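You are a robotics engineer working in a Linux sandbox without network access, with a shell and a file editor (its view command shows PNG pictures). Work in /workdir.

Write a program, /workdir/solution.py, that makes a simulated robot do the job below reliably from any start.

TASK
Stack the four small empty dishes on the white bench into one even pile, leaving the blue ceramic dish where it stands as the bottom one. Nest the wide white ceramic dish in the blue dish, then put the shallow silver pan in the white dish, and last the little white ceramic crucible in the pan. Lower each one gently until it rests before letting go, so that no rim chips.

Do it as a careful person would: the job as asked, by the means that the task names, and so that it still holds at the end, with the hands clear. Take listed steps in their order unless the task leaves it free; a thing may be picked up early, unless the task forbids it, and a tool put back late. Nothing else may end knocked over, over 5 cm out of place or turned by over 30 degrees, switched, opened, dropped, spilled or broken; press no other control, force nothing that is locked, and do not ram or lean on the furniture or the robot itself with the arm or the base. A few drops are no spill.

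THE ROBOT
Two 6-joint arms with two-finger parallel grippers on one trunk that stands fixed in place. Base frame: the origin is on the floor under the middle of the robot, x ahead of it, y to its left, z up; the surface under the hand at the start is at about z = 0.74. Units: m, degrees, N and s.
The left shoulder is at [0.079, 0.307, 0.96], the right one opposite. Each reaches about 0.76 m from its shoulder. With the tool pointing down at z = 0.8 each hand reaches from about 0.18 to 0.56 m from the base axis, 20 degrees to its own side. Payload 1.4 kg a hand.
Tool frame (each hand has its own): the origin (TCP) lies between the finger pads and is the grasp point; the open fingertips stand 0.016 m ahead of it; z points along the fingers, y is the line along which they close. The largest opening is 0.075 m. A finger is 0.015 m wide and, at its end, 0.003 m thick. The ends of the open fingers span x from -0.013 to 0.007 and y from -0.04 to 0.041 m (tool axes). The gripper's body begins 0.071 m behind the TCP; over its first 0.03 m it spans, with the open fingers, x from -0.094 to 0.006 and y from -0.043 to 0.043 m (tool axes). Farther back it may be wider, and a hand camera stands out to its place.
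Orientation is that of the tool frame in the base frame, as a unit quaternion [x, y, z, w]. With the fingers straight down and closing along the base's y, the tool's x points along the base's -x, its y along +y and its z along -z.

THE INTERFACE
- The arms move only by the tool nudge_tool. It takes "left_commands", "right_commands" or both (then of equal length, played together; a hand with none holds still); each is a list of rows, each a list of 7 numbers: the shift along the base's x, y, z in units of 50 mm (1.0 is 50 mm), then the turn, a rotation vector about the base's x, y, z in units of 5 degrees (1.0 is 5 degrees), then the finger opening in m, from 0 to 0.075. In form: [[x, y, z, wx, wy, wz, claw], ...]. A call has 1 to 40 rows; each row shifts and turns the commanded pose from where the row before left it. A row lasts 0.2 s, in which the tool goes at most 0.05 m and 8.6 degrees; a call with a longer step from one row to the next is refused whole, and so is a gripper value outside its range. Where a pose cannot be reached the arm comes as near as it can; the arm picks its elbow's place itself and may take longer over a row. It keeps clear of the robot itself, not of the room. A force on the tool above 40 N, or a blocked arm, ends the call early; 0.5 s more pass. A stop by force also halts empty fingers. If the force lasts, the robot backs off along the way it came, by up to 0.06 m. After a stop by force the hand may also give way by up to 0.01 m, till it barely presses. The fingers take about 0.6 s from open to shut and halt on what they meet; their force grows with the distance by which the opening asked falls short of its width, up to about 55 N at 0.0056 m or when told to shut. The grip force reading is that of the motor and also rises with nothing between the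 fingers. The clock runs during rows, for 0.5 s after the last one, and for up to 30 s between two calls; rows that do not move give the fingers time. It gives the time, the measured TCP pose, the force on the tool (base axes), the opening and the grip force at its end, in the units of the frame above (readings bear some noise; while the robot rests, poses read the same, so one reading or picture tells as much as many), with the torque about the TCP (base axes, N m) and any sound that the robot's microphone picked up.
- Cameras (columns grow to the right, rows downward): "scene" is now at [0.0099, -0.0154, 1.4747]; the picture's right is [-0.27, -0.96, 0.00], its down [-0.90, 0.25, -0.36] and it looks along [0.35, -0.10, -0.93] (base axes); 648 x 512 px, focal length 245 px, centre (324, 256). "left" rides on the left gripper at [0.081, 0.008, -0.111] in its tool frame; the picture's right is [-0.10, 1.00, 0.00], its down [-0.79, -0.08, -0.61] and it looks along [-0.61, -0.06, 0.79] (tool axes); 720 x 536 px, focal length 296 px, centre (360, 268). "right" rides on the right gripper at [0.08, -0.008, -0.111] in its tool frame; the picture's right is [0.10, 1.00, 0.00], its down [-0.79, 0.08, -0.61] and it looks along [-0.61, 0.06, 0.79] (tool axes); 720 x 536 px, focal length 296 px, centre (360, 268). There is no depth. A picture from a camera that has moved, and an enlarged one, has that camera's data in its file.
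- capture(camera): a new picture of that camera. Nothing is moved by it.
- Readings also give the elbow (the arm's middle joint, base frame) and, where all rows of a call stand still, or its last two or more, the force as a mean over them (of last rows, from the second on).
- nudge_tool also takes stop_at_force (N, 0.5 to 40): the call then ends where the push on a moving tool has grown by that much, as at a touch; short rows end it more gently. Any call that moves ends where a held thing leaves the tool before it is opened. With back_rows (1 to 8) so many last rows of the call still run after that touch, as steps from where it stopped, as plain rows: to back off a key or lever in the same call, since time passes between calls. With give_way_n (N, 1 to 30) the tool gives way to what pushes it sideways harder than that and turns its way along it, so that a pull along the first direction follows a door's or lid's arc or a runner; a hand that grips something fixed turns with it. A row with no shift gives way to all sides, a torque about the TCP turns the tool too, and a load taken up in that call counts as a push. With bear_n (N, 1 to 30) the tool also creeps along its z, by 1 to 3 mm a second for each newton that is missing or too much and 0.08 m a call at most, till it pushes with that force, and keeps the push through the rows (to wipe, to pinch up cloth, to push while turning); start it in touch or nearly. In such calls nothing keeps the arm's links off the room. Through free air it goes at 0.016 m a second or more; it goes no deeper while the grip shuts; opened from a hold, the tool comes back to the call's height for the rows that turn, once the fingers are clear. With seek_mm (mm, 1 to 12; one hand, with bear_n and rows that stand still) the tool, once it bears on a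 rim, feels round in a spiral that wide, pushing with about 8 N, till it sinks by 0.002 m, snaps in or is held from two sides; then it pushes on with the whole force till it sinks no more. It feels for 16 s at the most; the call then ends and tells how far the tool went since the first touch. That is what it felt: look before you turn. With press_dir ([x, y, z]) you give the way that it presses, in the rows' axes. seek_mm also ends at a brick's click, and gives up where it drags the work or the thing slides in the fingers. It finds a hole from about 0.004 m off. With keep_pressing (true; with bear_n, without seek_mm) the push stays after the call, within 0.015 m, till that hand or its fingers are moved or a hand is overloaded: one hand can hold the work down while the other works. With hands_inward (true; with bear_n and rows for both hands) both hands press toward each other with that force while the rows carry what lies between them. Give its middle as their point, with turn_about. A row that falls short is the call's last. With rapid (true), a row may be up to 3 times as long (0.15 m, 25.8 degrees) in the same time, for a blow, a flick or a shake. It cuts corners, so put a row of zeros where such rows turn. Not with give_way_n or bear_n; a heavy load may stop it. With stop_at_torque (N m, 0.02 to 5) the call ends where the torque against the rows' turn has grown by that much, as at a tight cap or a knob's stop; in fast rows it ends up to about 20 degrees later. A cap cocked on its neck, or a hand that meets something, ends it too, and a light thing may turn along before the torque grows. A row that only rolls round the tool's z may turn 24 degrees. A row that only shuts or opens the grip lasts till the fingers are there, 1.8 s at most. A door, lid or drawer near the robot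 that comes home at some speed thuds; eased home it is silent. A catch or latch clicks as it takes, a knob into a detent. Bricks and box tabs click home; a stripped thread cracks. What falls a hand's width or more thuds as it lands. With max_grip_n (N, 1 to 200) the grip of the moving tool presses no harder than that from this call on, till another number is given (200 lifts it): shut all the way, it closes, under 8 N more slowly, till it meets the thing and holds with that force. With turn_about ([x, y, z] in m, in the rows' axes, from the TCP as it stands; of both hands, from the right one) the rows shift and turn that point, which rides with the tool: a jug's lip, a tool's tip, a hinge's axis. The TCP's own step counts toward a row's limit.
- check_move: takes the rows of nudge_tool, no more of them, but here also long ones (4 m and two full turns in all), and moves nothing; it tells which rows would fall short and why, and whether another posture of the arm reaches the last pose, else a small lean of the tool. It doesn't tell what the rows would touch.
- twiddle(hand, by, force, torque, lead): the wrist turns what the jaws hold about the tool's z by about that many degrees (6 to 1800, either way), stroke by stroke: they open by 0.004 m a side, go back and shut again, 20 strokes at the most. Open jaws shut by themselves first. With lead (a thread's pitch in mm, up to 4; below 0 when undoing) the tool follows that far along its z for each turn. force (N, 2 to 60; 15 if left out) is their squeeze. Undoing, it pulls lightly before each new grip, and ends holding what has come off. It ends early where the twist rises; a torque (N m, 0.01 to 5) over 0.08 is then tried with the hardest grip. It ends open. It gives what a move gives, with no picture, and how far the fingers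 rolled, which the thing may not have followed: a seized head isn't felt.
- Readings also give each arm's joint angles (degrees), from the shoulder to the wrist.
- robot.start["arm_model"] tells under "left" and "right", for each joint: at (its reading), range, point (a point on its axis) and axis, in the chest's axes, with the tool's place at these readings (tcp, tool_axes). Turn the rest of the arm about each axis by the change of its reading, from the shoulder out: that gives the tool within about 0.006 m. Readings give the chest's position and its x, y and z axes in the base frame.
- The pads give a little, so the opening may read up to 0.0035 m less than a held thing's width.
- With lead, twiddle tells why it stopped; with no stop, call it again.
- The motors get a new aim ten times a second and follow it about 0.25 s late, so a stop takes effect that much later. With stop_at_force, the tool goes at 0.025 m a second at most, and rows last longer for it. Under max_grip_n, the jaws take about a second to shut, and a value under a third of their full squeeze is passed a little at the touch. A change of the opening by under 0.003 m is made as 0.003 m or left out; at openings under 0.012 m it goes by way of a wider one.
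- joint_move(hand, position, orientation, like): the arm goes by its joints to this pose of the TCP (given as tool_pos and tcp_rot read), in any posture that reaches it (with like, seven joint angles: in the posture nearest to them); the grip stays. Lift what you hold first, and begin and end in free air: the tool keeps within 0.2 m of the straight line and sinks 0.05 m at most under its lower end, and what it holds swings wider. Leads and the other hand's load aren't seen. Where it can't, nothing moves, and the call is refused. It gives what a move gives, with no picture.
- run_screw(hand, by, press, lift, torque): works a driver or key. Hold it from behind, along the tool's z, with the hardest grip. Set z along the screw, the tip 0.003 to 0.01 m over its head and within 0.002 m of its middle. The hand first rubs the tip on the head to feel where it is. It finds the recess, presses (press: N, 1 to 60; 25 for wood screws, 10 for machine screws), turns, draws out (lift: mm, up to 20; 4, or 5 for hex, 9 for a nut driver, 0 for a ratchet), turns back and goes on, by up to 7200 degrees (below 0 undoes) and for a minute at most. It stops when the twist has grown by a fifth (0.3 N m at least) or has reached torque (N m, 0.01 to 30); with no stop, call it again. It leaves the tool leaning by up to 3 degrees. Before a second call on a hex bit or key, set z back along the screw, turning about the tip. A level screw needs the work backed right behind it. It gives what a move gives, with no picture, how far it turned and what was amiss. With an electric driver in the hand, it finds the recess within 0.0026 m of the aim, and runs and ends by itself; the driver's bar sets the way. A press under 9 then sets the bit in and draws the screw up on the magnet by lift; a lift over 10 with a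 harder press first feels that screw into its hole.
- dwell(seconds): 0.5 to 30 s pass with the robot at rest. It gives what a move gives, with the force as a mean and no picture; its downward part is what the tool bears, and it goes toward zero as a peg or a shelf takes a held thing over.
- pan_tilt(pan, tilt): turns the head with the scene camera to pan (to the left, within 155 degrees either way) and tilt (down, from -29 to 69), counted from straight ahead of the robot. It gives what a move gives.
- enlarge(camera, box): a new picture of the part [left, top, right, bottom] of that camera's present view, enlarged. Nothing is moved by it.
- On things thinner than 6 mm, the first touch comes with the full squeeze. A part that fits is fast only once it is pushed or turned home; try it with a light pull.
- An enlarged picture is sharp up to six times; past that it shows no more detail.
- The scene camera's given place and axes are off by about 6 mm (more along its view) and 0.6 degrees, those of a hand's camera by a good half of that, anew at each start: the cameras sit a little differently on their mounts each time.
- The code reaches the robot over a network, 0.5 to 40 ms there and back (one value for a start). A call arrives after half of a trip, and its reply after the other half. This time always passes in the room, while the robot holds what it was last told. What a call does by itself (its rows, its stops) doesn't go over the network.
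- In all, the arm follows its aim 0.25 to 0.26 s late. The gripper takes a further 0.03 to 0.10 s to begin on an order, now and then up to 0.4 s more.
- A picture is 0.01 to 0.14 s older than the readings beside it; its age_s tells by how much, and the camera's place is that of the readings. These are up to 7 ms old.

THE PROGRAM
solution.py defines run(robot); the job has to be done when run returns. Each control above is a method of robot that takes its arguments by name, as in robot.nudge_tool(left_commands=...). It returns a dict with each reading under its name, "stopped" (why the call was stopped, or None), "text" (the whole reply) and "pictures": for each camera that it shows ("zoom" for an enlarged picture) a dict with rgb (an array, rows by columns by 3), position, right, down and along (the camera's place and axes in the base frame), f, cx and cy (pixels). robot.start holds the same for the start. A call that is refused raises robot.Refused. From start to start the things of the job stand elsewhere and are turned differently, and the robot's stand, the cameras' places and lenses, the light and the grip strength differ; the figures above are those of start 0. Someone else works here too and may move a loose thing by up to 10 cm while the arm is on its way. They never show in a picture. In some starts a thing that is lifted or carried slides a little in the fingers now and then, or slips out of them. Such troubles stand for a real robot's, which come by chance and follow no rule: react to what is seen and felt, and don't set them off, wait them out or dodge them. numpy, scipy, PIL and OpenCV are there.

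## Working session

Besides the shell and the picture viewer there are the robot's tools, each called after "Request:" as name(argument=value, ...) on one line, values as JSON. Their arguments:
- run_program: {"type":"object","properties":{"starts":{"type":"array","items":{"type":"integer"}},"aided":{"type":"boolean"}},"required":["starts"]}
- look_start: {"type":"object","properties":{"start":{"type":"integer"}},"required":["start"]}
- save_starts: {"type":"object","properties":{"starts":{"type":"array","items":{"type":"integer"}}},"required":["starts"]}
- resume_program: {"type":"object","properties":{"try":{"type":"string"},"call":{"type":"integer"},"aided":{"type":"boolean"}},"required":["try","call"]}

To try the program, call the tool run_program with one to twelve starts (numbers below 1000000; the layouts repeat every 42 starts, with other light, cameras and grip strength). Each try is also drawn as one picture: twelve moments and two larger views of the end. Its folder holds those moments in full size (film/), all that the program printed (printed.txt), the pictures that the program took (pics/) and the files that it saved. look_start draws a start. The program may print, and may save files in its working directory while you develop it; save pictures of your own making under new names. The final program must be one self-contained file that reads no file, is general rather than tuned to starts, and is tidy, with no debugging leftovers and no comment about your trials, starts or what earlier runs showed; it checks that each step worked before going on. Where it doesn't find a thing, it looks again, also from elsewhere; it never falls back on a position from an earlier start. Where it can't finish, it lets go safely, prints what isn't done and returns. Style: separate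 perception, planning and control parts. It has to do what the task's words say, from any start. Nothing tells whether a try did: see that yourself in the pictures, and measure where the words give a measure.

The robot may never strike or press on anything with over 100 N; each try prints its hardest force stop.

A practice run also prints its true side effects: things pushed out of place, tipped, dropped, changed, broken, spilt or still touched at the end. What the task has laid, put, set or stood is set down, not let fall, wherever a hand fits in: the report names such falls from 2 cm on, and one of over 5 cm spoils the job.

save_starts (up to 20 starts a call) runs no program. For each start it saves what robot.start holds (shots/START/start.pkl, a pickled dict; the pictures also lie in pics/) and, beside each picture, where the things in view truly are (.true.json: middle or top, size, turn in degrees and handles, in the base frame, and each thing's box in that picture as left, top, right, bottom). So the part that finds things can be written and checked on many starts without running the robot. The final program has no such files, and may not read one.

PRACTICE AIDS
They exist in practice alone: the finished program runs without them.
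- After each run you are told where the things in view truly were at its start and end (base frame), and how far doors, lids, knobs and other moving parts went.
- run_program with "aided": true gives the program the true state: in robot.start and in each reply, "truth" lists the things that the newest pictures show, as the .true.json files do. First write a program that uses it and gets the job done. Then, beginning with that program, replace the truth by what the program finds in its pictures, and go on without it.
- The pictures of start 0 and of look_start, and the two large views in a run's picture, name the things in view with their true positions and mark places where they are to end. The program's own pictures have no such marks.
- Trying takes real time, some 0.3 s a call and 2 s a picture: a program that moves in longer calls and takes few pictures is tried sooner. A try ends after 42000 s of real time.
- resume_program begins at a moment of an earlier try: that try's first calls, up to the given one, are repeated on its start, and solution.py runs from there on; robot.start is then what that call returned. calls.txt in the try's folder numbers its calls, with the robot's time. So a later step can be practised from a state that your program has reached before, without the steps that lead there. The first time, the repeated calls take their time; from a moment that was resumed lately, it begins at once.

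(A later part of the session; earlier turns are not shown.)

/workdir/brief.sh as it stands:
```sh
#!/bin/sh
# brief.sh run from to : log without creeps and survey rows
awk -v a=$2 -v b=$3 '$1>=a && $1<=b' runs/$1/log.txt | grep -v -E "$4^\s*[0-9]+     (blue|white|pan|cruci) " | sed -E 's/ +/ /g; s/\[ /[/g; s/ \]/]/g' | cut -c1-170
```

Request:
run_program(starts=[76,77,78,79,80,82,83,84,85,86,87,94], aided=true)

```text
start 76: the program ran to its end; ended at 246 s after 153 calls; force stops 0; side effects: none; picture: runs/041_start76/film.png
truly, at the start (base frame, m): etching dish middle [0.507, 0.366, 0.755], turned -100.0 degrees; rinsing dish middle [0.5, 0.151, 0.76], turned 50.0 degrees; weighing pan middle [0.49, -0.199, 0.748], turned -32.0 degrees; crucible middle [0.491, 0.506, 0.76], turned 86.0 degrees
truly, at the end (base frame, m): etching dish middle [0.5, 0.151, 0.782], turned -119.0 degrees; rinsing dish middle [0.5, 0.151, 0.76], turned 50.0 degrees; weighing pan middle [0.501, 0.152, 0.778], turned 25.0 degrees; crucible middle [0.498, 0.152, 0.795], turned 85.0 degrees
truly, parts that move: belt tension lever turns from 0 (shut) to 40 (open) degrees: -0 at the start, -0 to -0 on the way, -0 at the end; belt sander power switch turns from 0 (shut) to 24 (open) degrees: -0 at the start, -0 to -0 on the way, -0 at the end; sanding disc turns from 0 (shut) to 360 (open) degrees: 0 at the start, 0 to 0 on the way, 0 at the end; lower grip lever turns from 0 (shut) to 55 (open) degrees: 0 at the start, 0 to 0 on the way, 0 at the end; upper grip lever turns from 0 (shut) to 55 (open) degrees: 0 at the start, 0 to 0 on the way, 0 at the end; lower right grip jaw slides from 0 (shut) to 3 (open) mm: 0 at the start, 0 to 0 on the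 way, 0 at the end; lower left grip jaw slides from 0 (shut) to 3 (open) mm: 0 at the start, 0 to 0 on the way, 0 at the end; upper right grip jaw slides from 0 (shut) to 3 (open) mm: 0 at the start, 0 to 0 on the way, 0 at the end
 90 Looking again: a pose is out of reach of the right arm.
153 The four dishes are in one even pile.
153 END off [ 0  0 17] [1 1 5] [-2  1 35]

start 77: the program ran to its end; ended at 232 s after 159 calls; force stops 0; side effects: none; picture: runs/041_start77/film.png
truly, at the start (base frame, m): etching dish middle [0.503, 0.17, 0.755], turned -21.0 degrees; rinsing dish middle [0.491, -0.046, 0.76], turned 18.0 degrees; weighing pan middle [0.492, -0.275, 0.748], turned -102.0 degrees; crucible middle [0.537, 0.308, 0.76], turned 88.0 degrees
truly, at the end (base frame, m): etching dish middle [0.491, -0.045, 0.781], turned -40.0 degrees; rinsing dish middle [0.491, -0.045, 0.76], turned 18.0 degrees; weighing pan middle [0.493, -0.044, 0.777], turned -90.0 degrees; crucible middle [0.492, -0.047, 0.794], turned 88.0 degrees
truly, parts that move: sanding disc turns from 0 (shut) to 360 (open) degrees: 0 at the start, 0 to 0 on the way, 0 at the end; belt sander power switch turns from 0 (shut) to 24 (open) degrees: -0 at the start, -0 to -0 on the way, -0 at the end; belt tension lever turns from 0 (shut) to 40 (open) degrees: -0 at the start, -0 to -0 on the way, -0 at the end; lower grip lever turns from 0 (shut) to 55 (open) degrees: 0 at the start, 0 to 0 on the way, 0 at the end; lower left grip jaw slides from 0 (shut) to 3 (open) mm: 0 at the start, 0 to 0 on the way, 0 at the end; upper grip lever turns from 0 (shut) to 55 (open) degrees: 0 at the start, 0 to 0 on the way, 0 at the end; lower right grip jaw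 slides from 0 (shut) to 3 (open) mm: 0 at the start, 0 to 0 on the way, 0 at the end; upper right grip jaw slides from 0 (shut) to 3 (open) mm: 0 at the start, 0 to 0 on the way, 0 at the end
159 The four dishes are in one even pile.
159 END off [ 0  0 16] [2 1 4] [ 1 -2 34]

start 78: the program ran to its end; ended at 219 s after 150 calls; force stops 0; side effects: none; picture: runs/041_start78/film.png
truly, at the start (base frame, m): etching dish middle [0.433, 0.168, 0.755], turned 93.0 degrees; rinsing dish middle [0.54, -0.001, 0.76], turned -111.0 degrees; weighing pan middle [0.453, -0.293, 0.748], turned 89.0 degrees; crucible middle [0.459, 0.276, 0.76], turned 13.0 degrees; lower grip lever middle [0.642, -0.281, 0.872], turned to 0.0 degrees (shut 0.0, open 55.0); upper left grip jaw middle [0.688, -0.364, 0.995], slid to 0.0 (shut 0.0, open 0.003); upper right grip jaw middle [0.688, -0.395, 0.995], slid to 0.0 (shut 0.0, open 0.003); upper grip lever middle [0.642, -0.478, 0.922], turned to 0.0 degrees (shut 0.0, open 55.0); sanding disc middle [0.685, 0.395, 0.965], turned to 0.0 degrees (shut 0.0, open 360.0)
truly, at the end (base frame, m): etching dish middle [0.54, -0.001, 0.779], turned 67.0 degrees; rinsing dish middle [0.54, -0.001, 0.76], turned -111.0 degrees; weighing pan middle [0.541, 0.0, 0.775], turned 128.0 degrees; crucible middle [0.539, 0.0, 0.791], turned -11.0 degrees
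truly, parts that move: lower grip lever turns from 0 (shut) to 55 (open) degrees: 0 at the start, 0 to 0 on the way, 0 at the end; upper left grip jaw slides from 0 (shut) to 3 (open) mm: 0 at the start, 0 to 0 on the way, 0 at the end; upper right grip jaw slides from 0 (shut) to 3 (open) mm: 0 at the start, 0 to 0 on the way, 0 at the end; upper grip lever turns from 0 (shut) to 55 (open) degrees: 0 at the start, 0 to 0 on the way, 0 at the end; sanding disc turns from 0 (shut) to 360 (open) degrees: 0 at the start, 0 to 0 on the way, 0 at the end; belt sander power switch turns from 0 (shut) to 24 (open) degrees: -0 at the start, -0 to -0 on the way, -0 at the end; belt tension lever turns from 0 (shut) to 40 (open) degrees: -0 at the start, -0 to -0 on the way, -0 at the end; lower left grip jaw slides from 0 (shut) to 3 (open) mm: 0 at the start, 0 to 0 on the way, 0 at the end
150 The four dishes are in one even pile.
150 END off [ 0  0 14] [1 1 2] [-1  1 31]

start 79: the program ran to its end; ended at 276 s after 181 calls; force stops 0; side effects: none; picture: runs/041_start79/film.png
truly, at the start (base frame, m): etching dish middle [0.554, 0.008, 0.755], turned 84.0 degrees; rinsing dish middle [0.549, -0.154, 0.76], turned -164.0 degrees; weighing pan middle [0.564, -0.318, 0.748], turned 79.0 degrees; crucible middle [0.433, 0.316, 0.76], turned 148.0 degrees; lower grip lever middle [0.642, -0.281, 0.872], turned to 0.0 degrees (shut 0.0, open 55.0); sanding disc middle [0.685, 0.395, 0.965], turned to 0.0 degrees (shut 0.0, open 360.0); upper left grip jaw middle [0.688, -0.364, 0.995], slid to 0.0 (shut 0.0, open 0.003); upper right grip jaw middle [0.688, -0.395, 0.995], slid to 0.0 (shut 0.0, open 0.003)
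truly, at the end (base frame, m): etching dish middle [0.545, -0.156, 0.779], turned 63.0 degrees; rinsing dish middle [0.545, -0.156, 0.76], turned -166.0 degrees; weighing pan middle [0.546, -0.156, 0.775], turned 94.0 degrees; crucible middle [0.546, -0.158, 0.792], turned 123.0 degrees; upper grip lever middle [0.642, -0.478, 0.922], turned to 0.0 degrees (shut 0.0, open 55.0)
truly, parts that move: lower grip lever turns from 0 (shut) to 55 (open) degrees: 0 at the start, 0 to 0 on the way, 0 at the end; sanding disc turns from 0 (shut) to 360 (open) degrees: 0 at the start, 0 to 0 on the way, 0 at the end; upper left grip jaw slides from 0 (shut) to 3 (open) mm: 0 at the start, 0 to 0 on the way, 0 at the end; upper right grip jaw slides from 0 (shut) to 3 (open) mm: 0 at the start, 0 to 0 on the way, 0 at the end; upper grip lever turns from 0 (shut) to 55 (open) degrees: 0 at the start, 0 to 0 on the way, 0 at the end; lower right grip jaw slides from 0 (shut) to 3 (open) mm: 0 at the start, 0 to 0 on the way, 0 at the end; lower left grip jaw slides from 0 (shut) to 3 (open) mm: 0 at the start, 0 to 0 on the way, 0 at the end; test speed dial turns from 0 (shut) to 240 (open) degrees: 120 at the start, 120 to 120 on the way, 120 at the end
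107 PLAN crucible left 0.90 [-18.   0.] [  0. -24.] RELAY [452.  -8. 780.]
181 The four dishes are in one even pile.
181 END off [ 0  0 14] [1 0 2] [ 1 -2 32]

start 80: the program ran to its end; ended at 279 s after 184 calls; force stops 0; side effects: none; picture: runs/041_start80/film.png
truly, at the start (base frame, m): etching dish middle [0.447, 0.017, 0.755], turned -39.0 degrees; rinsing dish middle [0.559, -0.194, 0.76], turned -176.0 degrees; weighing pan middle [0.508, -0.353, 0.748], turned 46.0 degrees; crucible middle [0.584, 0.239, 0.76], turned 175.0 degrees; lower grip lever middle [0.642, -0.231, 0.872], turned to 0.0 degrees (shut 0.0, open 55.0); upper right grip jaw middle [0.688, -0.345, 0.995], slid to 0.0 (shut 0.0, open 0.003); upper grip lever middle [0.642, -0.428, 0.922], turned to 0.0 degrees (shut 0.0, open 55.0); sanding disc middle [0.685, 0.445, 0.965], turned to 0.0 degrees (shut 0.0, open 360.0); lower left grip jaw middle [0.688, -0.314, 0.859], slid to 0.0 (shut 0.0, open 0.003); lower right grip jaw middle [0.688, -0.345, 0.859], slid to 0.0 (shut 0.0, open 0.003); crosshead middle [0.692, -0.335, 1.219], slid to -0.0 (shut 0.0, open 0.28)
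truly, at the end (base frame, m): etching dish middle [0.559, -0.194, 0.779], turned -50.0 degrees; rinsing dish middle [0.559, -0.194, 0.76], turned -176.0 degrees; weighing pan middle [0.561, -0.193, 0.775], turned 69.0 degrees; crucible middle [0.56, -0.193, 0.792], turned -175.0 degrees; upper grip lever middle [0.642, -0.428, 0.922], turned to 0.0 degrees (shut 0.0, open 55.0)
truly, parts that move: lower grip lever turns from 0 (shut) to 55 (open) degrees: 0 at the start, 0 to 0 on the way, 0 at the end; upper right grip jaw slides from 0 (shut) to 3 (open) mm: 0 at the start, 0 to 0 on the way, 0 at the end; upper grip lever turns from 0 (shut) to 55 (open) degrees: 0 at the start, 0 to 0 on the way, 0 at the end; sanding disc turns from 0 (shut) to 360 (open) degrees: 0 at the start, 0 to 0 on the way, 0 at the end; lower left grip jaw slides from 0 (shut) to 3 (open) mm: 0 at the start, 0 to 0 on the way, 0 at the end; lower right grip jaw slides from 0 (shut) to 3 (open) mm: 0 at the start, 0 to 0 on the way, 0 at the end; crosshead slides from 0 (shut) to 280 (open) mm: -0 at the start, -0 to -0 on the way, -0 at the end; upper left grip jaw slides from 0 (shut) to 3 (open) mm: 0 at the start, 0 to 0 on the way, 0 at the end
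105 PLAN crucible left 0.90 [-28.   0.] [0. 0.] RELAY [452.  -8. 780.]
184 The four dishes are in one even pile.
184 END off [ 0  0 14] [2 1 2] [ 1  1 32]

start 82: the program ran to its end; ended at 263 s after 176 calls; force stops 0; side effects: none; picture: runs/041_start82/film.png
truly, at the start (base frame, m): etching dish middle [0.555, -0.081, 0.755], turned -84.0 degrees; rinsing dish middle [0.449, -0.295, 0.76], turned -3.0 degrees; weighing pan middle [0.579, -0.395, 0.748], turned 179.0 degrees; crucible middle [0.478, 0.165, 0.76], turned -60.0 degrees; lower grip lever middle [0.642, -0.231, 0.872], turned to 0.0 degrees (shut 0.0, open 55.0); upper grip lever middle [0.642, -0.428, 0.922], turned to 0.0 degrees (shut 0.0, open 55.0); upper left grip jaw middle [0.688, -0.314, 0.995], slid to 0.0 (shut 0.0, open 0.003); upper right grip jaw middle [0.688, -0.345, 0.995], slid to 0.0 (shut 0.0, open 0.003); lower left grip jaw middle [0.688, -0.314, 0.859], slid to 0.0 (shut 0.0, open 0.003); sanding disc middle [0.685, 0.445, 0.965], turned to 0.0 degrees (shut 0.0, open 360.0); lower right grip jaw middle [0.688, -0.345, 0.859], slid to 0.0 (shut 0.0, open 0.003); crosshead middle [0.692, -0.335, 1.219], slid to -0.0 (shut 0.0, open 0.28)
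truly, at the end (base frame, m): etching dish middle [0.45, -0.295, 0.779], turned -108.0 degrees; rinsing dish middle [0.45, -0.296, 0.76], turned -4.0 degrees; weighing pan middle [0.452, -0.295, 0.775], turned -168.0 degrees; crucible middle [0.448, -0.296, 0.792], turned -108.0 degrees; upper grip lever middle [0.642, -0.428, 0.922], turned to 0.0 degrees (shut 0.0, open 55.0)
truly, parts that move: lower grip lever turns from 0 (shut) to 55 (open) degrees: 0 at the start, 0 to 0 on the way, 0 at the end; upper grip lever turns from 0 (shut) to 55 (open) degrees: 0 at the start, 0 to 0 on the way, 0 at the end; upper left grip jaw slides from 0 (shut) to 3 (open) mm: 0 at the start, 0 to 0 on the way, 0 at the end; upper right grip jaw slides from 0 (shut) to 3 (open) mm: 0 at the start, 0 to 0 on the way, 0 at the end; lower left grip jaw slides from 0 (shut) to 3 (open) mm: 0 at the start, 0 to 0 on the way, 0 at the end; sanding disc turns from 0 (shut) to 360 (open) degrees: 0 at the start, 0 to 0 on the way, 0 at the end; lower right grip jaw slides from 0 (shut) to 3 (open) mm: 0 at the start, 0 to 0 on the way, 0 at the end; crosshead slides from 0 (shut) to 280 (open) mm: -0 at the start, -0 to -0 on the way, -0 at the end
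103 PLAN crucible left 0.90 [-18.   0.] [  0. -24.] RELAY [452.  -8. 780.]
176 The four dishes are in one even pile.
176 END off [ 0  1 14] [2 1 2] [-2  0 32]

start 83: the program ran to its end; ended at 344 s after 225 calls; force stops 0; side effects: none; picture: runs/041_start83/film.png
truly, at the start (base frame, m): etching dish middle [0.518, -0.019, 0.755], turned 82.0 degrees; rinsing dish middle [0.46, -0.21, 0.76], turned -161.0 degrees; weighing pan middle [0.44, -0.365, 0.748], turned -128.0 degrees; crucible middle [0.527, 0.133, 0.76], turned 59.0 degrees; lower grip lever middle [0.642, -0.231, 0.872], turned to 0.0 degrees (shut 0.0, open 55.0); sanding disc middle [0.685, 0.445, 0.965], turned to 0.0 degrees (shut 0.0, open 360.0); upper grip lever middle [0.642, -0.428, 0.922], turned to 0.0 degrees (shut 0.0, open 55.0); upper left grip jaw middle [0.688, -0.314, 0.995], slid to 0.0 (shut 0.0, open 0.003); upper right grip jaw middle [0.688, -0.345, 0.995], slid to 0.0 (shut 0.0, open 0.003); lower left grip jaw middle [0.688, -0.314, 0.859], slid to 0.0 (shut 0.0, open 0.003); lower right grip jaw middle [0.688, -0.345, 0.859], slid to 0.0 (shut 0.0, open 0.003)
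truly, at the end (base frame, m): etching dish middle [0.459, -0.21, 0.779], turned 69.0 degrees; rinsing dish middle [0.459, -0.21, 0.76], turned -162.0 degrees; weighing pan middle [0.46, -0.21, 0.775], turned -111.0 degrees; crucible middle [0.458, -0.211, 0.792], turned 48.0 degrees; upper grip lever middle [0.642, -0.428, 0.922], turned to 0.0 degrees (shut 0.0, open 55.0)
truly, parts that move: lower grip lever turns from 0 (shut) to 55 (open) degrees: 0 at the start, 0 to 0 on the way, 0 at the end; sanding disc turns from 0 (shut) to 360 (open) degrees: 0 at the start, 0 to 0 on the way, 0 at the end; upper grip lever turns from 0 (shut) to 55 (open) degrees: 0 at the start, 0 to 0 on the way, 0 at the end; upper left grip jaw slides from 0 (shut) to 3 (open) mm: 0 at the start, 0 to 0 on the way, 0 at the end; upper right grip jaw slides from 0 (shut) to 3 (open) mm: 0 at the start, 0 to 0 on the way, 0 at the end; lower left grip jaw slides from 0 (shut) to 3 (open) mm: 0 at the start, 0 to 0 on the way, 0 at the end; lower right grip jaw slides from 0 (shut) to 3 (open) mm: 0 at the start, 0 to 0 on the way, 0 at the end; crosshead slides from 0 (shut) to 280 (open) mm: -0 at the start, -0 to -0 on the way, -0 at the end
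 26 Looking again: the right arm stopped: stopped in row 1 (right hand): the held thing left the tool; the commanded pose is now the measured one.
 82 Looking again: the pan is not where it was.
146 PLAN crucible left 0.90 [-28.   0.] [0. 0.] RELAY [452.  -8. 780.]
225 The four dishes are in one even pile.
225 END off [ 0  0 14] [1 0 2] [-1 -1 32]

start 84: the program ran to its end; ended at 229 s after 150 calls; force stops 0; side effects: none; picture: runs/041_start84/film.png
truly, at the start (base frame, m): etching dish middle [0.402, 0.08, 0.755], turned 170.0 degrees; rinsing dish middle [0.486, -0.155, 0.76], turned -118.0 degrees; weighing pan middle [0.375, -0.393, 0.748], turned -153.0 degrees; crucible middle [0.465, 0.193, 0.76], turned 143.0 degrees; lower grip lever middle [0.592, -0.231, 0.872], turned to 0.0 degrees (shut 0.0, open 55.0); sanding disc middle [0.635, 0.445, 0.965], turned to 0.0 degrees (shut 0.0, open 360.0); upper grip lever middle [0.592, -0.428, 0.922], turned to 0.0 degrees (shut 0.0, open 55.0); lower left grip jaw middle [0.638, -0.314, 0.859], slid to 0.0 (shut 0.0, open 0.003); lower right grip jaw middle [0.638, -0.345, 0.859], slid to 0.0 (shut 0.0, open 0.003); belt sander power switch middle [0.67, 0.445, 0.799], turned to -0.0 degrees (shut 0.0, open 24.0); belt tension lever middle [0.692, 0.255, 0.944], turned to -0.0 degrees (shut 0.0, open 40.0); crosshead middle [0.642, -0.335, 1.219], slid to -0.0 (shut 0.0, open 0.28)
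truly, at the end (base frame, m): etching dish middle [0.487, -0.156, 0.781], turned 145.0 degrees; rinsing dish middle [0.487, -0.156, 0.76], turned -118.0 degrees; weighing pan middle [0.489, -0.154, 0.777], turned -132.0 degrees; crucible middle [0.487, -0.155, 0.794], turned 115.0 degrees; upper grip lever middle [0.592, -0.428, 0.922], turned to 0.0 degrees (shut 0.0, open 55.0); crosshead down button middle [0.512, -0.742, 0.998], slid to -0.0 (shut 0.0, open 0.004); crosshead up button middle [0.512, -0.742, 1.04], slid to -0.0 (shut 0.0, open 0.004); tensile test button middle [0.512, -0.742, 0.945], slid to -0.0 (shut 0.0, open 0.004); sanding disc middle [0.635, 0.445, 0.965], turned to 0.0 degrees (shut 0.0, open 360.0)
truly, parts that move: lower grip lever turns from 0 (shut) to 55 (open) degrees: 0 at the start, 0 to 0 on the way, 0 at the end; sanding disc turns from 0 (shut) to 360 (open) degrees: 0 at the start, 0 to 0 on the way, 0 at the end; upper grip lever turns from 0 (shut) to 55 (open) degrees: 0 at the start, 0 to 0 on the way, 0 at the end; lower left grip jaw slides from 0 (shut) to 3 (open) mm: 0 at the start, 0 to 0 on the way, 0 at the end; lower right grip jaw slides from 0 (shut) to 3 (open) mm: 0 at the start, 0 to 0 on the way, 0 at the end; belt sander power switch turns from 0 (shut) to 24 (open) degrees: -0 at the start, -0 to -0 on the way, -0 at the end; belt tension lever turns from 0 (shut) to 40 (open) degrees: -0 at the start, -0 to -0 on the way, -0 at the end; crosshead slides from 0 (shut) to 280 (open) mm: -0 at the start, -0 to -0 on the way, -0 at the end
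 99 PLAN crucible left 1.00 [-18.   0.] [0. 0.] RELAY [404.  -8. 780.]
108 Looking again: the crucible is not where it was.
150 The four dishes are in one even pile.
150 END off [ 0  0 16] [2 2 4] [ 0  1 34]

start 85: the program ran to its end; ended at 253 s after 158 calls; force stops 0; side effects: none; picture: runs/041_start85/film.png
truly, at the start (base frame, m): etching dish middle [0.551, 0.149, 0.755], turned -72.0 degrees; rinsing dish middle [0.56, -0.059, 0.76], turned -72.0 degrees; weighing pan middle [0.483, -0.267, 0.748], turned -141.0 degrees; crucible middle [0.411, 0.229, 0.76], turned 118.0 degrees; upper grip lever middle [0.642, -0.228, 0.922], turned to 0.0 degrees (shut 0.0, open 55.0); lower grip lever middle [0.642, -0.031, 0.872], turned to 0.0 degrees (shut 0.0, open 55.0); upper right grip jaw middle [0.688, -0.145, 0.995], slid to 0.0 (shut 0.0, open 0.003); upper left grip jaw middle [0.688, -0.114, 0.995], slid to 0.0 (shut 0.0, open 0.003); lower right grip jaw middle [0.688, -0.145, 0.859], slid to 0.0 (shut 0.0, open 0.003); lower left grip jaw middle [0.688, -0.114, 0.859], slid to 0.0 (shut 0.0, open 0.003)
truly, at the end (base frame, m): etching dish middle [0.56, -0.058, 0.782], turned -105.0 degrees; rinsing dish middle [0.56, -0.058, 0.76], turned -72.0 degrees; weighing pan middle [0.561, -0.057, 0.778], turned -113.0 degrees; crucible middle [0.561, -0.055, 0.794], turned 104.0 degrees; crosshead down button middle [0.562, -0.543, 0.998], slid to -0.0 (shut 0.0, open 0.004); crosshead up button middle [0.562, -0.543, 1.04], slid to -0.0 (shut 0.0, open 0.004); tensile test button middle [0.562, -0.543, 0.945], slid to -0.0 (shut 0.0, open 0.004); test speed dial middle [0.558, -0.556, 0.852], turned to 120.0 degrees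 (shut 0.0, open 240.0); tensile tester main switch middle [0.557, -0.63, 0.848], turned to -0.0 degrees (shut 0.0, open 90.0)
truly, parts that move: upper grip lever turns from 0 (shut) to 55 (open) degrees: 0 at the start, 0 to 0 on the way, 0 at the end; lower grip lever turns from 0 (shut) to 55 (open) degrees: 0 at the start, 0 to 0 on the way, 0 at the end; upper right grip jaw slides from 0 (shut) to 3 (open) mm: 0 at the start, 0 to 0 on the way, 0 at the end; upper left grip jaw slides from 0 (shut) to 3 (open) mm: 0 at the start, 0 to 0 on the way, 0 at the end; lower right grip jaw slides from 0 (shut) to 3 (open) mm: 0 at the start, 0 to 0 on the way, 0 at the end; lower left grip jaw slides from 0 (shut) to 3 (open) mm: 0 at the start, 0 to 0 on the way, 0 at the end; test speed dial turns from 0 (shut) to 240 (open) degrees: 120 at the start, 120 to 120 on the way, 120 at the end; crosshead down button slides from 0 (shut) to 4 (open) mm: -0 at the start, -0 to -0 on the way, -0 at the end
113 Looking again: the crucible is not where it was.
158 The four dishes are in one even pile.
158 END off [ 0  0 17] [1 1 5] [ 1  3 34]

start 86: the program ran to its end; ended at 253 s after 165 calls; force stops 0; side effects: none; picture: runs/041_start86/film.png
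truly, at the start (base frame, m): etching dish middle [0.578, 0.11, 0.755], turned -131.0 degrees; rinsing dish middle [0.527, -0.07, 0.76], turned -138.0 degrees; weighing pan middle [0.511, -0.269, 0.748], turned 180.0 degrees; crucible middle [0.615, 0.252, 0.76], turned -129.0 degrees; lower grip lever middle [0.692, -0.181, 0.872], turned to 0.0 degrees (shut 0.0, open 55.0); upper grip lever middle [0.692, -0.378, 0.922], turned to 0.0 degrees (shut 0.0, open 55.0); upper left grip jaw middle [0.738, -0.264, 0.995], slid to 0.0 (shut 0.0, open 0.003); upper right grip jaw middle [0.738, -0.295, 0.995], slid to 0.0 (shut 0.0, open 0.003)
truly, at the end (base frame, m): etching dish middle [0.526, -0.069, 0.78], turned -168.0 degrees; rinsing dish middle [0.525, -0.069, 0.76], turned -138.0 degrees; weighing pan middle [0.527, -0.07, 0.776], turned 167.0 degrees; crucible middle [0.523, -0.069, 0.793], turned -129.0 degrees
truly, parts that move: lower grip lever turns from 0 (shut) to 55 (open) degrees: 0 at the start, 0 to 0 on the way, 0 at the end; upper grip lever turns from 0 (shut) to 55 (open) degrees: 0 at the start, 0 to 0 on the way, 0 at the end; upper left grip jaw slides from 0 (shut) to 3 (open) mm: 0 at the start, 0 to 0 on the way, 0 at the end; upper right grip jaw slides from 0 (shut) to 3 (open) mm: 0 at the start, 0 to 0 on the way, 0 at the end; sanding disc turns from 0 (shut) to 360 (open) degrees: 0 at the start, 0 to 0 on the way, 0 at the end; belt sander power switch turns from 0 (shut) to 24 (open) degrees: -0 at the start, -0 to -0 on the way, -0 at the end; belt tension lever turns from 0 (shut) to 40 (open) degrees: -0 at the start, -0 to -0 on the way, -0 at the end; lower left grip jaw slides from 0 (shut) to 3 (open) mm: 0 at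 the start, 0 to 0 on the way, 0 at the end
165 The four dishes are in one even pile.
165 END off [ 1  0 15] [ 2 -1  3] [-2  0 33]

start 87: the program ran to its end; ended at 286 s after 181 calls; force stops 0; side effects: none; picture: runs/041_start87/film.png
truly, at the start (base frame, m): etching dish middle [0.498, 0.138, 0.755], turned -49.0 degrees; rinsing dish middle [0.585, -0.04, 0.76], turned -7.0 degrees; weighing pan middle [0.522, -0.184, 0.748], turned -100.0 degrees; crucible middle [0.456, 0.33, 0.76], turned -155.0 degrees; lower grip lever middle [0.692, -0.281, 0.872], turned to 0.0 degrees (shut 0.0, open 55.0)
truly, at the end (base frame, m): etching dish middle [0.583, -0.039, 0.782], turned -47.0 degrees; rinsing dish middle [0.583, -0.039, 0.76], turned -7.0 degrees; weighing pan middle [0.584, -0.038, 0.778], turned -85.0 degrees; crucible middle [0.584, -0.04, 0.795], turned 179.0 degrees
truly, parts that move: lower grip lever turns from 0 (shut) to 55 (open) degrees: 0 at the start, 0 to 0 on the way, 0 at the end; sanding disc turns from 0 (shut) to 360 (open) degrees: 0 at the start, 0 to 0 on the way, 0 at the end; belt sander power switch turns from 0 (shut) to 24 (open) degrees: -0 at the start, -0 to -0 on the way, -0 at the end; belt tension lever turns from 0 (shut) to 40 (open) degrees: -0 at the start, -0 to -0 on the way, -0 at the end; lower left grip jaw slides from 0 (shut) to 3 (open) mm: 0 at the start, 0 to 0 on the way, 0 at the end; lower right grip jaw slides from 0 (shut) to 3 (open) mm: 0 at the start, 0 to 0 on the way, 0 at the end; upper left grip jaw slides from 0 (shut) to 3 (open) mm: 0 at the start, 0 to 0 on the way, 0 at the end; upper grip lever turns from 0 (shut) to 55 (open) degrees: 0 at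 the start, 0 to 0 on the way, 0 at the end
107 PLAN crucible left 0.85 [-28.   0.] [  0. -24.] RELAY [500.  64. 780.]
181 The four dishes are in one even pile.
181 END off [ 0  0 17] [1 1 5] [ 1 -1 35]

start 94: the program ran to its end; ended at 206 s after 143 calls; force stops 0; side effects: none; picture: runs/041_start94/film.png
truly, at the start (base frame, m): etching dish middle [0.495, -0.037, 0.755], turned 4.0 degrees; rinsing dish middle [0.521, -0.249, 0.76], turned -87.0 degrees; weighing pan middle [0.451, -0.429, 0.748], turned -66.0 degrees; crucible middle [0.465, 0.102, 0.76], turned -62.0 degrees; upper grip lever middle [0.642, -0.428, 0.922], turned to 0.0 degrees (shut 0.0, open 55.0); lower grip lever middle [0.642, -0.231, 0.872], turned to 0.0 degrees (shut 0.0, open 55.0); upper left grip jaw middle [0.688, -0.314, 0.995], slid to 0.0 (shut 0.0, open 0.003); upper right grip jaw middle [0.688, -0.345, 0.995], slid to 0.0 (shut 0.0, open 0.003); sanding disc middle [0.685, 0.445, 0.965], turned to 0.0 degrees (shut 0.0, open 360.0); lower left grip jaw middle [0.688, -0.314, 0.859], slid to 0.0 (shut 0.0, open 0.003); lower right grip jaw middle [0.688, -0.345, 0.859], slid to 0.0 (shut 0.0, open 0.003); crosshead middle [0.692, -0.335, 1.219], slid to -0.0 (shut 0.0, open 0.28)
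truly, at the end (base frame, m): etching dish middle [0.521, -0.248, 0.782], turned 3.0 degrees; rinsing dish middle [0.521, -0.248, 0.76], turned -87.0 degrees; weighing pan middle [0.523, -0.249, 0.778], turned -56.0 degrees; crucible middle [0.521, -0.249, 0.795], turned -99.0 degrees
truly, parts that move: upper grip lever turns from 0 (shut) to 55 (open) degrees: 0 at the start, 0 to 0 on the way, 0 at the end; lower grip lever turns from 0 (shut) to 55 (open) degrees: 0 at the start, 0 to 0 on the way, 0 at the end; upper left grip jaw slides from 0 (shut) to 3 (open) mm: 0 at the start, 0 to 0 on the way, 0 at the end; upper right grip jaw slides from 0 (shut) to 3 (open) mm: 0 at the start, 0 to 0 on the way, 0 at the end; sanding disc turns from 0 (shut) to 360 (open) degrees: 0 at the start, 0 to 0 on the way, 0 at the end; lower left grip jaw slides from 0 (shut) to 3 (open) mm: 0 at the start, 0 to 0 on the way, 0 at the end; lower right grip jaw slides from 0 (shut) to 3 (open) mm: 0 at the start, 0 to 0 on the way, 0 at the end; crosshead slides from 0 (shut) to 280 (open) mm: -0 at the start, -0 to -0 on the way, -0 at the end
143 The four dishes are in one even pile.
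143 END off [ 0  0 17] [ 2 -1  5] [ 0 -1 35]
```

```bash
cd /workdir && ./brief.sh 041_start76 56 104 'fit white|follow|fingers|held|' | cut -c1-150 | tail -48
```

```text
 59 creep z 787.3 err [0.1 -0.7 0.1] [0. 0. -0.1] F [-0.8, -0.1, -2.3] w 0.0017
 60 fit pan 0.53 [488.7 -197.1 782.] moved [-3.3 4.4 3.4] tilt [-0. 1.6] T[488. -194. 773.] foot 0.765 tilt 1
 61 travel lead [0.1 1.5 -2.3 1.2 -0.3 -0.6] q [52 64 42 56 88 -85] off [0.1 -0.1 -0.1 -0.1 0. 0.1]
 62 fit pan 0.53 [475. 167.3 829.9] moved [0.1 2.7 -3.] tilt [0.5 -2.2] T[472. 168. 820.] foot 0.811 tilt 2
 62 srch white 0.59 [504. 151. 800.5] moved [13.2 2.6 5.] tilt [-1. 0.] T[500. 151. 782.] foot 0.767 tilt 0
 63 creep z 839.6 err [-0. 1.2 1.6] [0.3 0. 0.1] F [-1.6, -0.3, 1.5] w 0.0017
 64 fit pan 0.54 [505. 154.4 831.] moved [-0.3 -0.2 0.3] tilt [-0.3 -0.2] T[499. 157. 826.] foot 0.817 tilt 1
 65 creep z 827.8 err [-1.7 0.1 1.8] [0. -0. -0.] F [-0.5, -1.0, -0.3] w 0.0017
 66 creep z 824.7 err [-0.4 -0.8 -1.3] [-0.2 -0. -0.2] F [-3.5, -4.9, 0.4] w 0.0017
 67 creep z 821.6 err [0.2 -0.8 -4.4] [-0.1 -0.1 -0.2] F [6.0, 5.6, -1.2] w 0.0017
 68 fit pan 0.55 [508. 149.4 813.] moved [-0.3 -0.3 0.4] tilt [-0.6 0.3] T[502. 150. 804.] foot 0.795 tilt 1
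 69 creep z 827.5 err [1.7 1.8 1.5] [0.3 -0.3 0.1] F [-1.8, -2.2, 0.4] w 0.0017
 70 creep z 823.5 err [-0. 0.7 -2.5] [0.1 -0.2 0.2] F [10.5, 10.6, -1.0] w 0.0017
 71 creep z 819.3 err [-0.7 0.1 -6.7] [-0.5 0.3 0.2] F [4.1, 4.4, 0.8] w 0.0017
 72 fit pan 0.56 [507.1 152.4 810.4] moved [-0.3 -0.4 0.5] tilt [-0.2 0.7] T[503. 153. 805.] foot 0.796 tilt 2
 73 creep z 809.2 err [-0.3 -0.6 3.2] [-0.2 0.1 -0.2] F [0.4, 0.0, -1.9] w 0.0017
 74 creep z 812.7 err [2. 2.7 6.7] [0.5 -0.4 -0.1] F [7.1, 7.7, -0.6] w 0.0017
 75 fit pan 0.56 [508.2 155.6 804.3] moved [-0.3 -0.1 0.1] tilt [-1.1 -0.5] T[505. 156. 799.] foot 0.79 tilt 2
 76 creep z 817.2 err [3.8 3.2 11.2] [0.9 -0.6 -0.3] F [7.8, 9.7, -0.8] w 0.0017
 77 creep z 809.0 err [0.3 0.7 3.] [0.2 -0.2 -0.1] F [-0.5, -1.3, -0.2] w 0.0017
 78 fit pan 0.57 [505.9 154. 799.9] moved [-0.2 0.3 -0.3] tilt [-0.7 -0.2] T[503. 154. 795.] foot 0.786 tilt 2
 79 creep z 800.6 err [0.4 -1.2 0.6] [-0.1 -0. -0.2] F [0.0, 1.8, -0.7] w 0.0017
 80 creep z 797.7 err [-1.3 -0. 1.7] [0. 0. -0.2] F [-0.1, -0.6, 0.3] w 0.0017
 81 creep z 799.6 err [2. 0.2 5.1] [0.3 -0.2 -0.] F [0.7, 2.2, -0.6] w 0.0017
 82 creep z 793.6 err [-1.4 -0. 0.6] [-0.1 0. 0.3] F [-3.7, -4.0, 0.6] w 0.0017
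 83 creep z 792.7 err [0.7 -0.4 1.2] [0. 0. 0.1] F [-2.4, -2.3, 1.2] w 0.0017
 84 creep z 793.5 err [0.9 2. 3.5] [0.2 -0.1 0.4] F [5.4, 6.2, -2.4] w 0.0017
 85 fit pan 0.71 [504.1 153.1 784.6] moved [-0.2 0.1 -0.1] tilt [-0.7 -0.1] T[500. 154. 779.] foot 0.77 tilt 1
 85 RELEASE pan T[500. 154. 779.] foot 0.77 tilt 1
 88 creep z 833.9 err [1.6 0.9 3.7] [0.4 -0.3 0.1] F [9.7, 10.1, -0.1] w 0.0055
 89 fit pan 0.68 [507.3 154.9 783.] moved [3.7 6.5 -0.6] tilt [0. -0.4] T[503. 157. 778.] foot 0.771 tilt 0
 89 panlook 0.56 0.68 rel [3.7 6.5 -12.1] true [3. 6. -12.2] tips [-27.6 -39.8 36.8]
 89 RELEASE pan T[503. 157. 778.] foot 0.771 tilt 0
 90 creep z 869.6 err [-0.5 0.2 2.8] [0.1 -0.1 -0.] F [2.4, 2.8, -1.3] w 0.0055
 90 Looking again: a pose is out of reach of the right arm.
 92 travel lead [-0.1 0. -0.4 0.5 0.2 0.4] q [-39 -7 107 80 90 -40] off [-0.1 -0.6 -0.3 0.1 0. -0.]
 97 fit pan 0.49 [492.4 155.2 782.4] moved [4.2 6.6 -1.6] tilt [0.2 0.5] T[503. 157. 778.] foot 0.771 tilt 0
 97 fit cruci 0.38 [472.8 170.8 814.8] moved [-18.5 15.9 2.3] tilt [1.3 -0.8] T[491. 506. 760.] foot 0.74 tilt 0
 97 SURVEY pile 3
 98 travel lead [-0.3 0.5 -0.3 -0.5 -0.4 -0.7] q [31 24 105 34 100 -60] off [-0.2 -0. 0.3 0.1 -0.5 -0.3]
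 99 srch white 0.58 [499.1 149.3 802.9] moved [10.9 0.7 7.4] tilt [-2.5 2.7] T[500. 151. 782.] foot 0.767 tilt 0
100 fit pan 0.72 [499.9 158.7 783.3] moved [3.5 6.4 -0.6] tilt [-0.5 -0.1] T[503. 157. 778.] foot 0.771 tilt 0
100 panlook 0.54 0.72 rel [3.5 6.5 -12.1] true [3. 6. -12.2] tips [-57.6 -9. 61.]
101 creep z 804.5 err [-2.7 2.5 -1.9] [0.1 0.6 -0.1] F [-5.7, 3.7, 1.7] w 0.0029
102 creep z 805.5 err [-0.7 -1.2 -0.9] [0.1 0.3 -0.5] F [-3.1, 2.3, 0.4] w 0.0029
103 fit pan 0.71 [498.1 153.3 784.2] moved [3.1 6.6 -0.1] tilt [-0.6 -0.5] T[503. 157. 778.] foot 0.771 tilt 0
103 panlook 0.49 0.71 rel [3.1 6.7 -11.6] true [3. 6. -12.2] tips [-11.3 -18.7 6.8]
104 creep z 792.8 err [-0.2 0.4 -0.6] [-0.1 0.3 -0.2] F [1.2, 0.1, 1.4] w 0.0029
```

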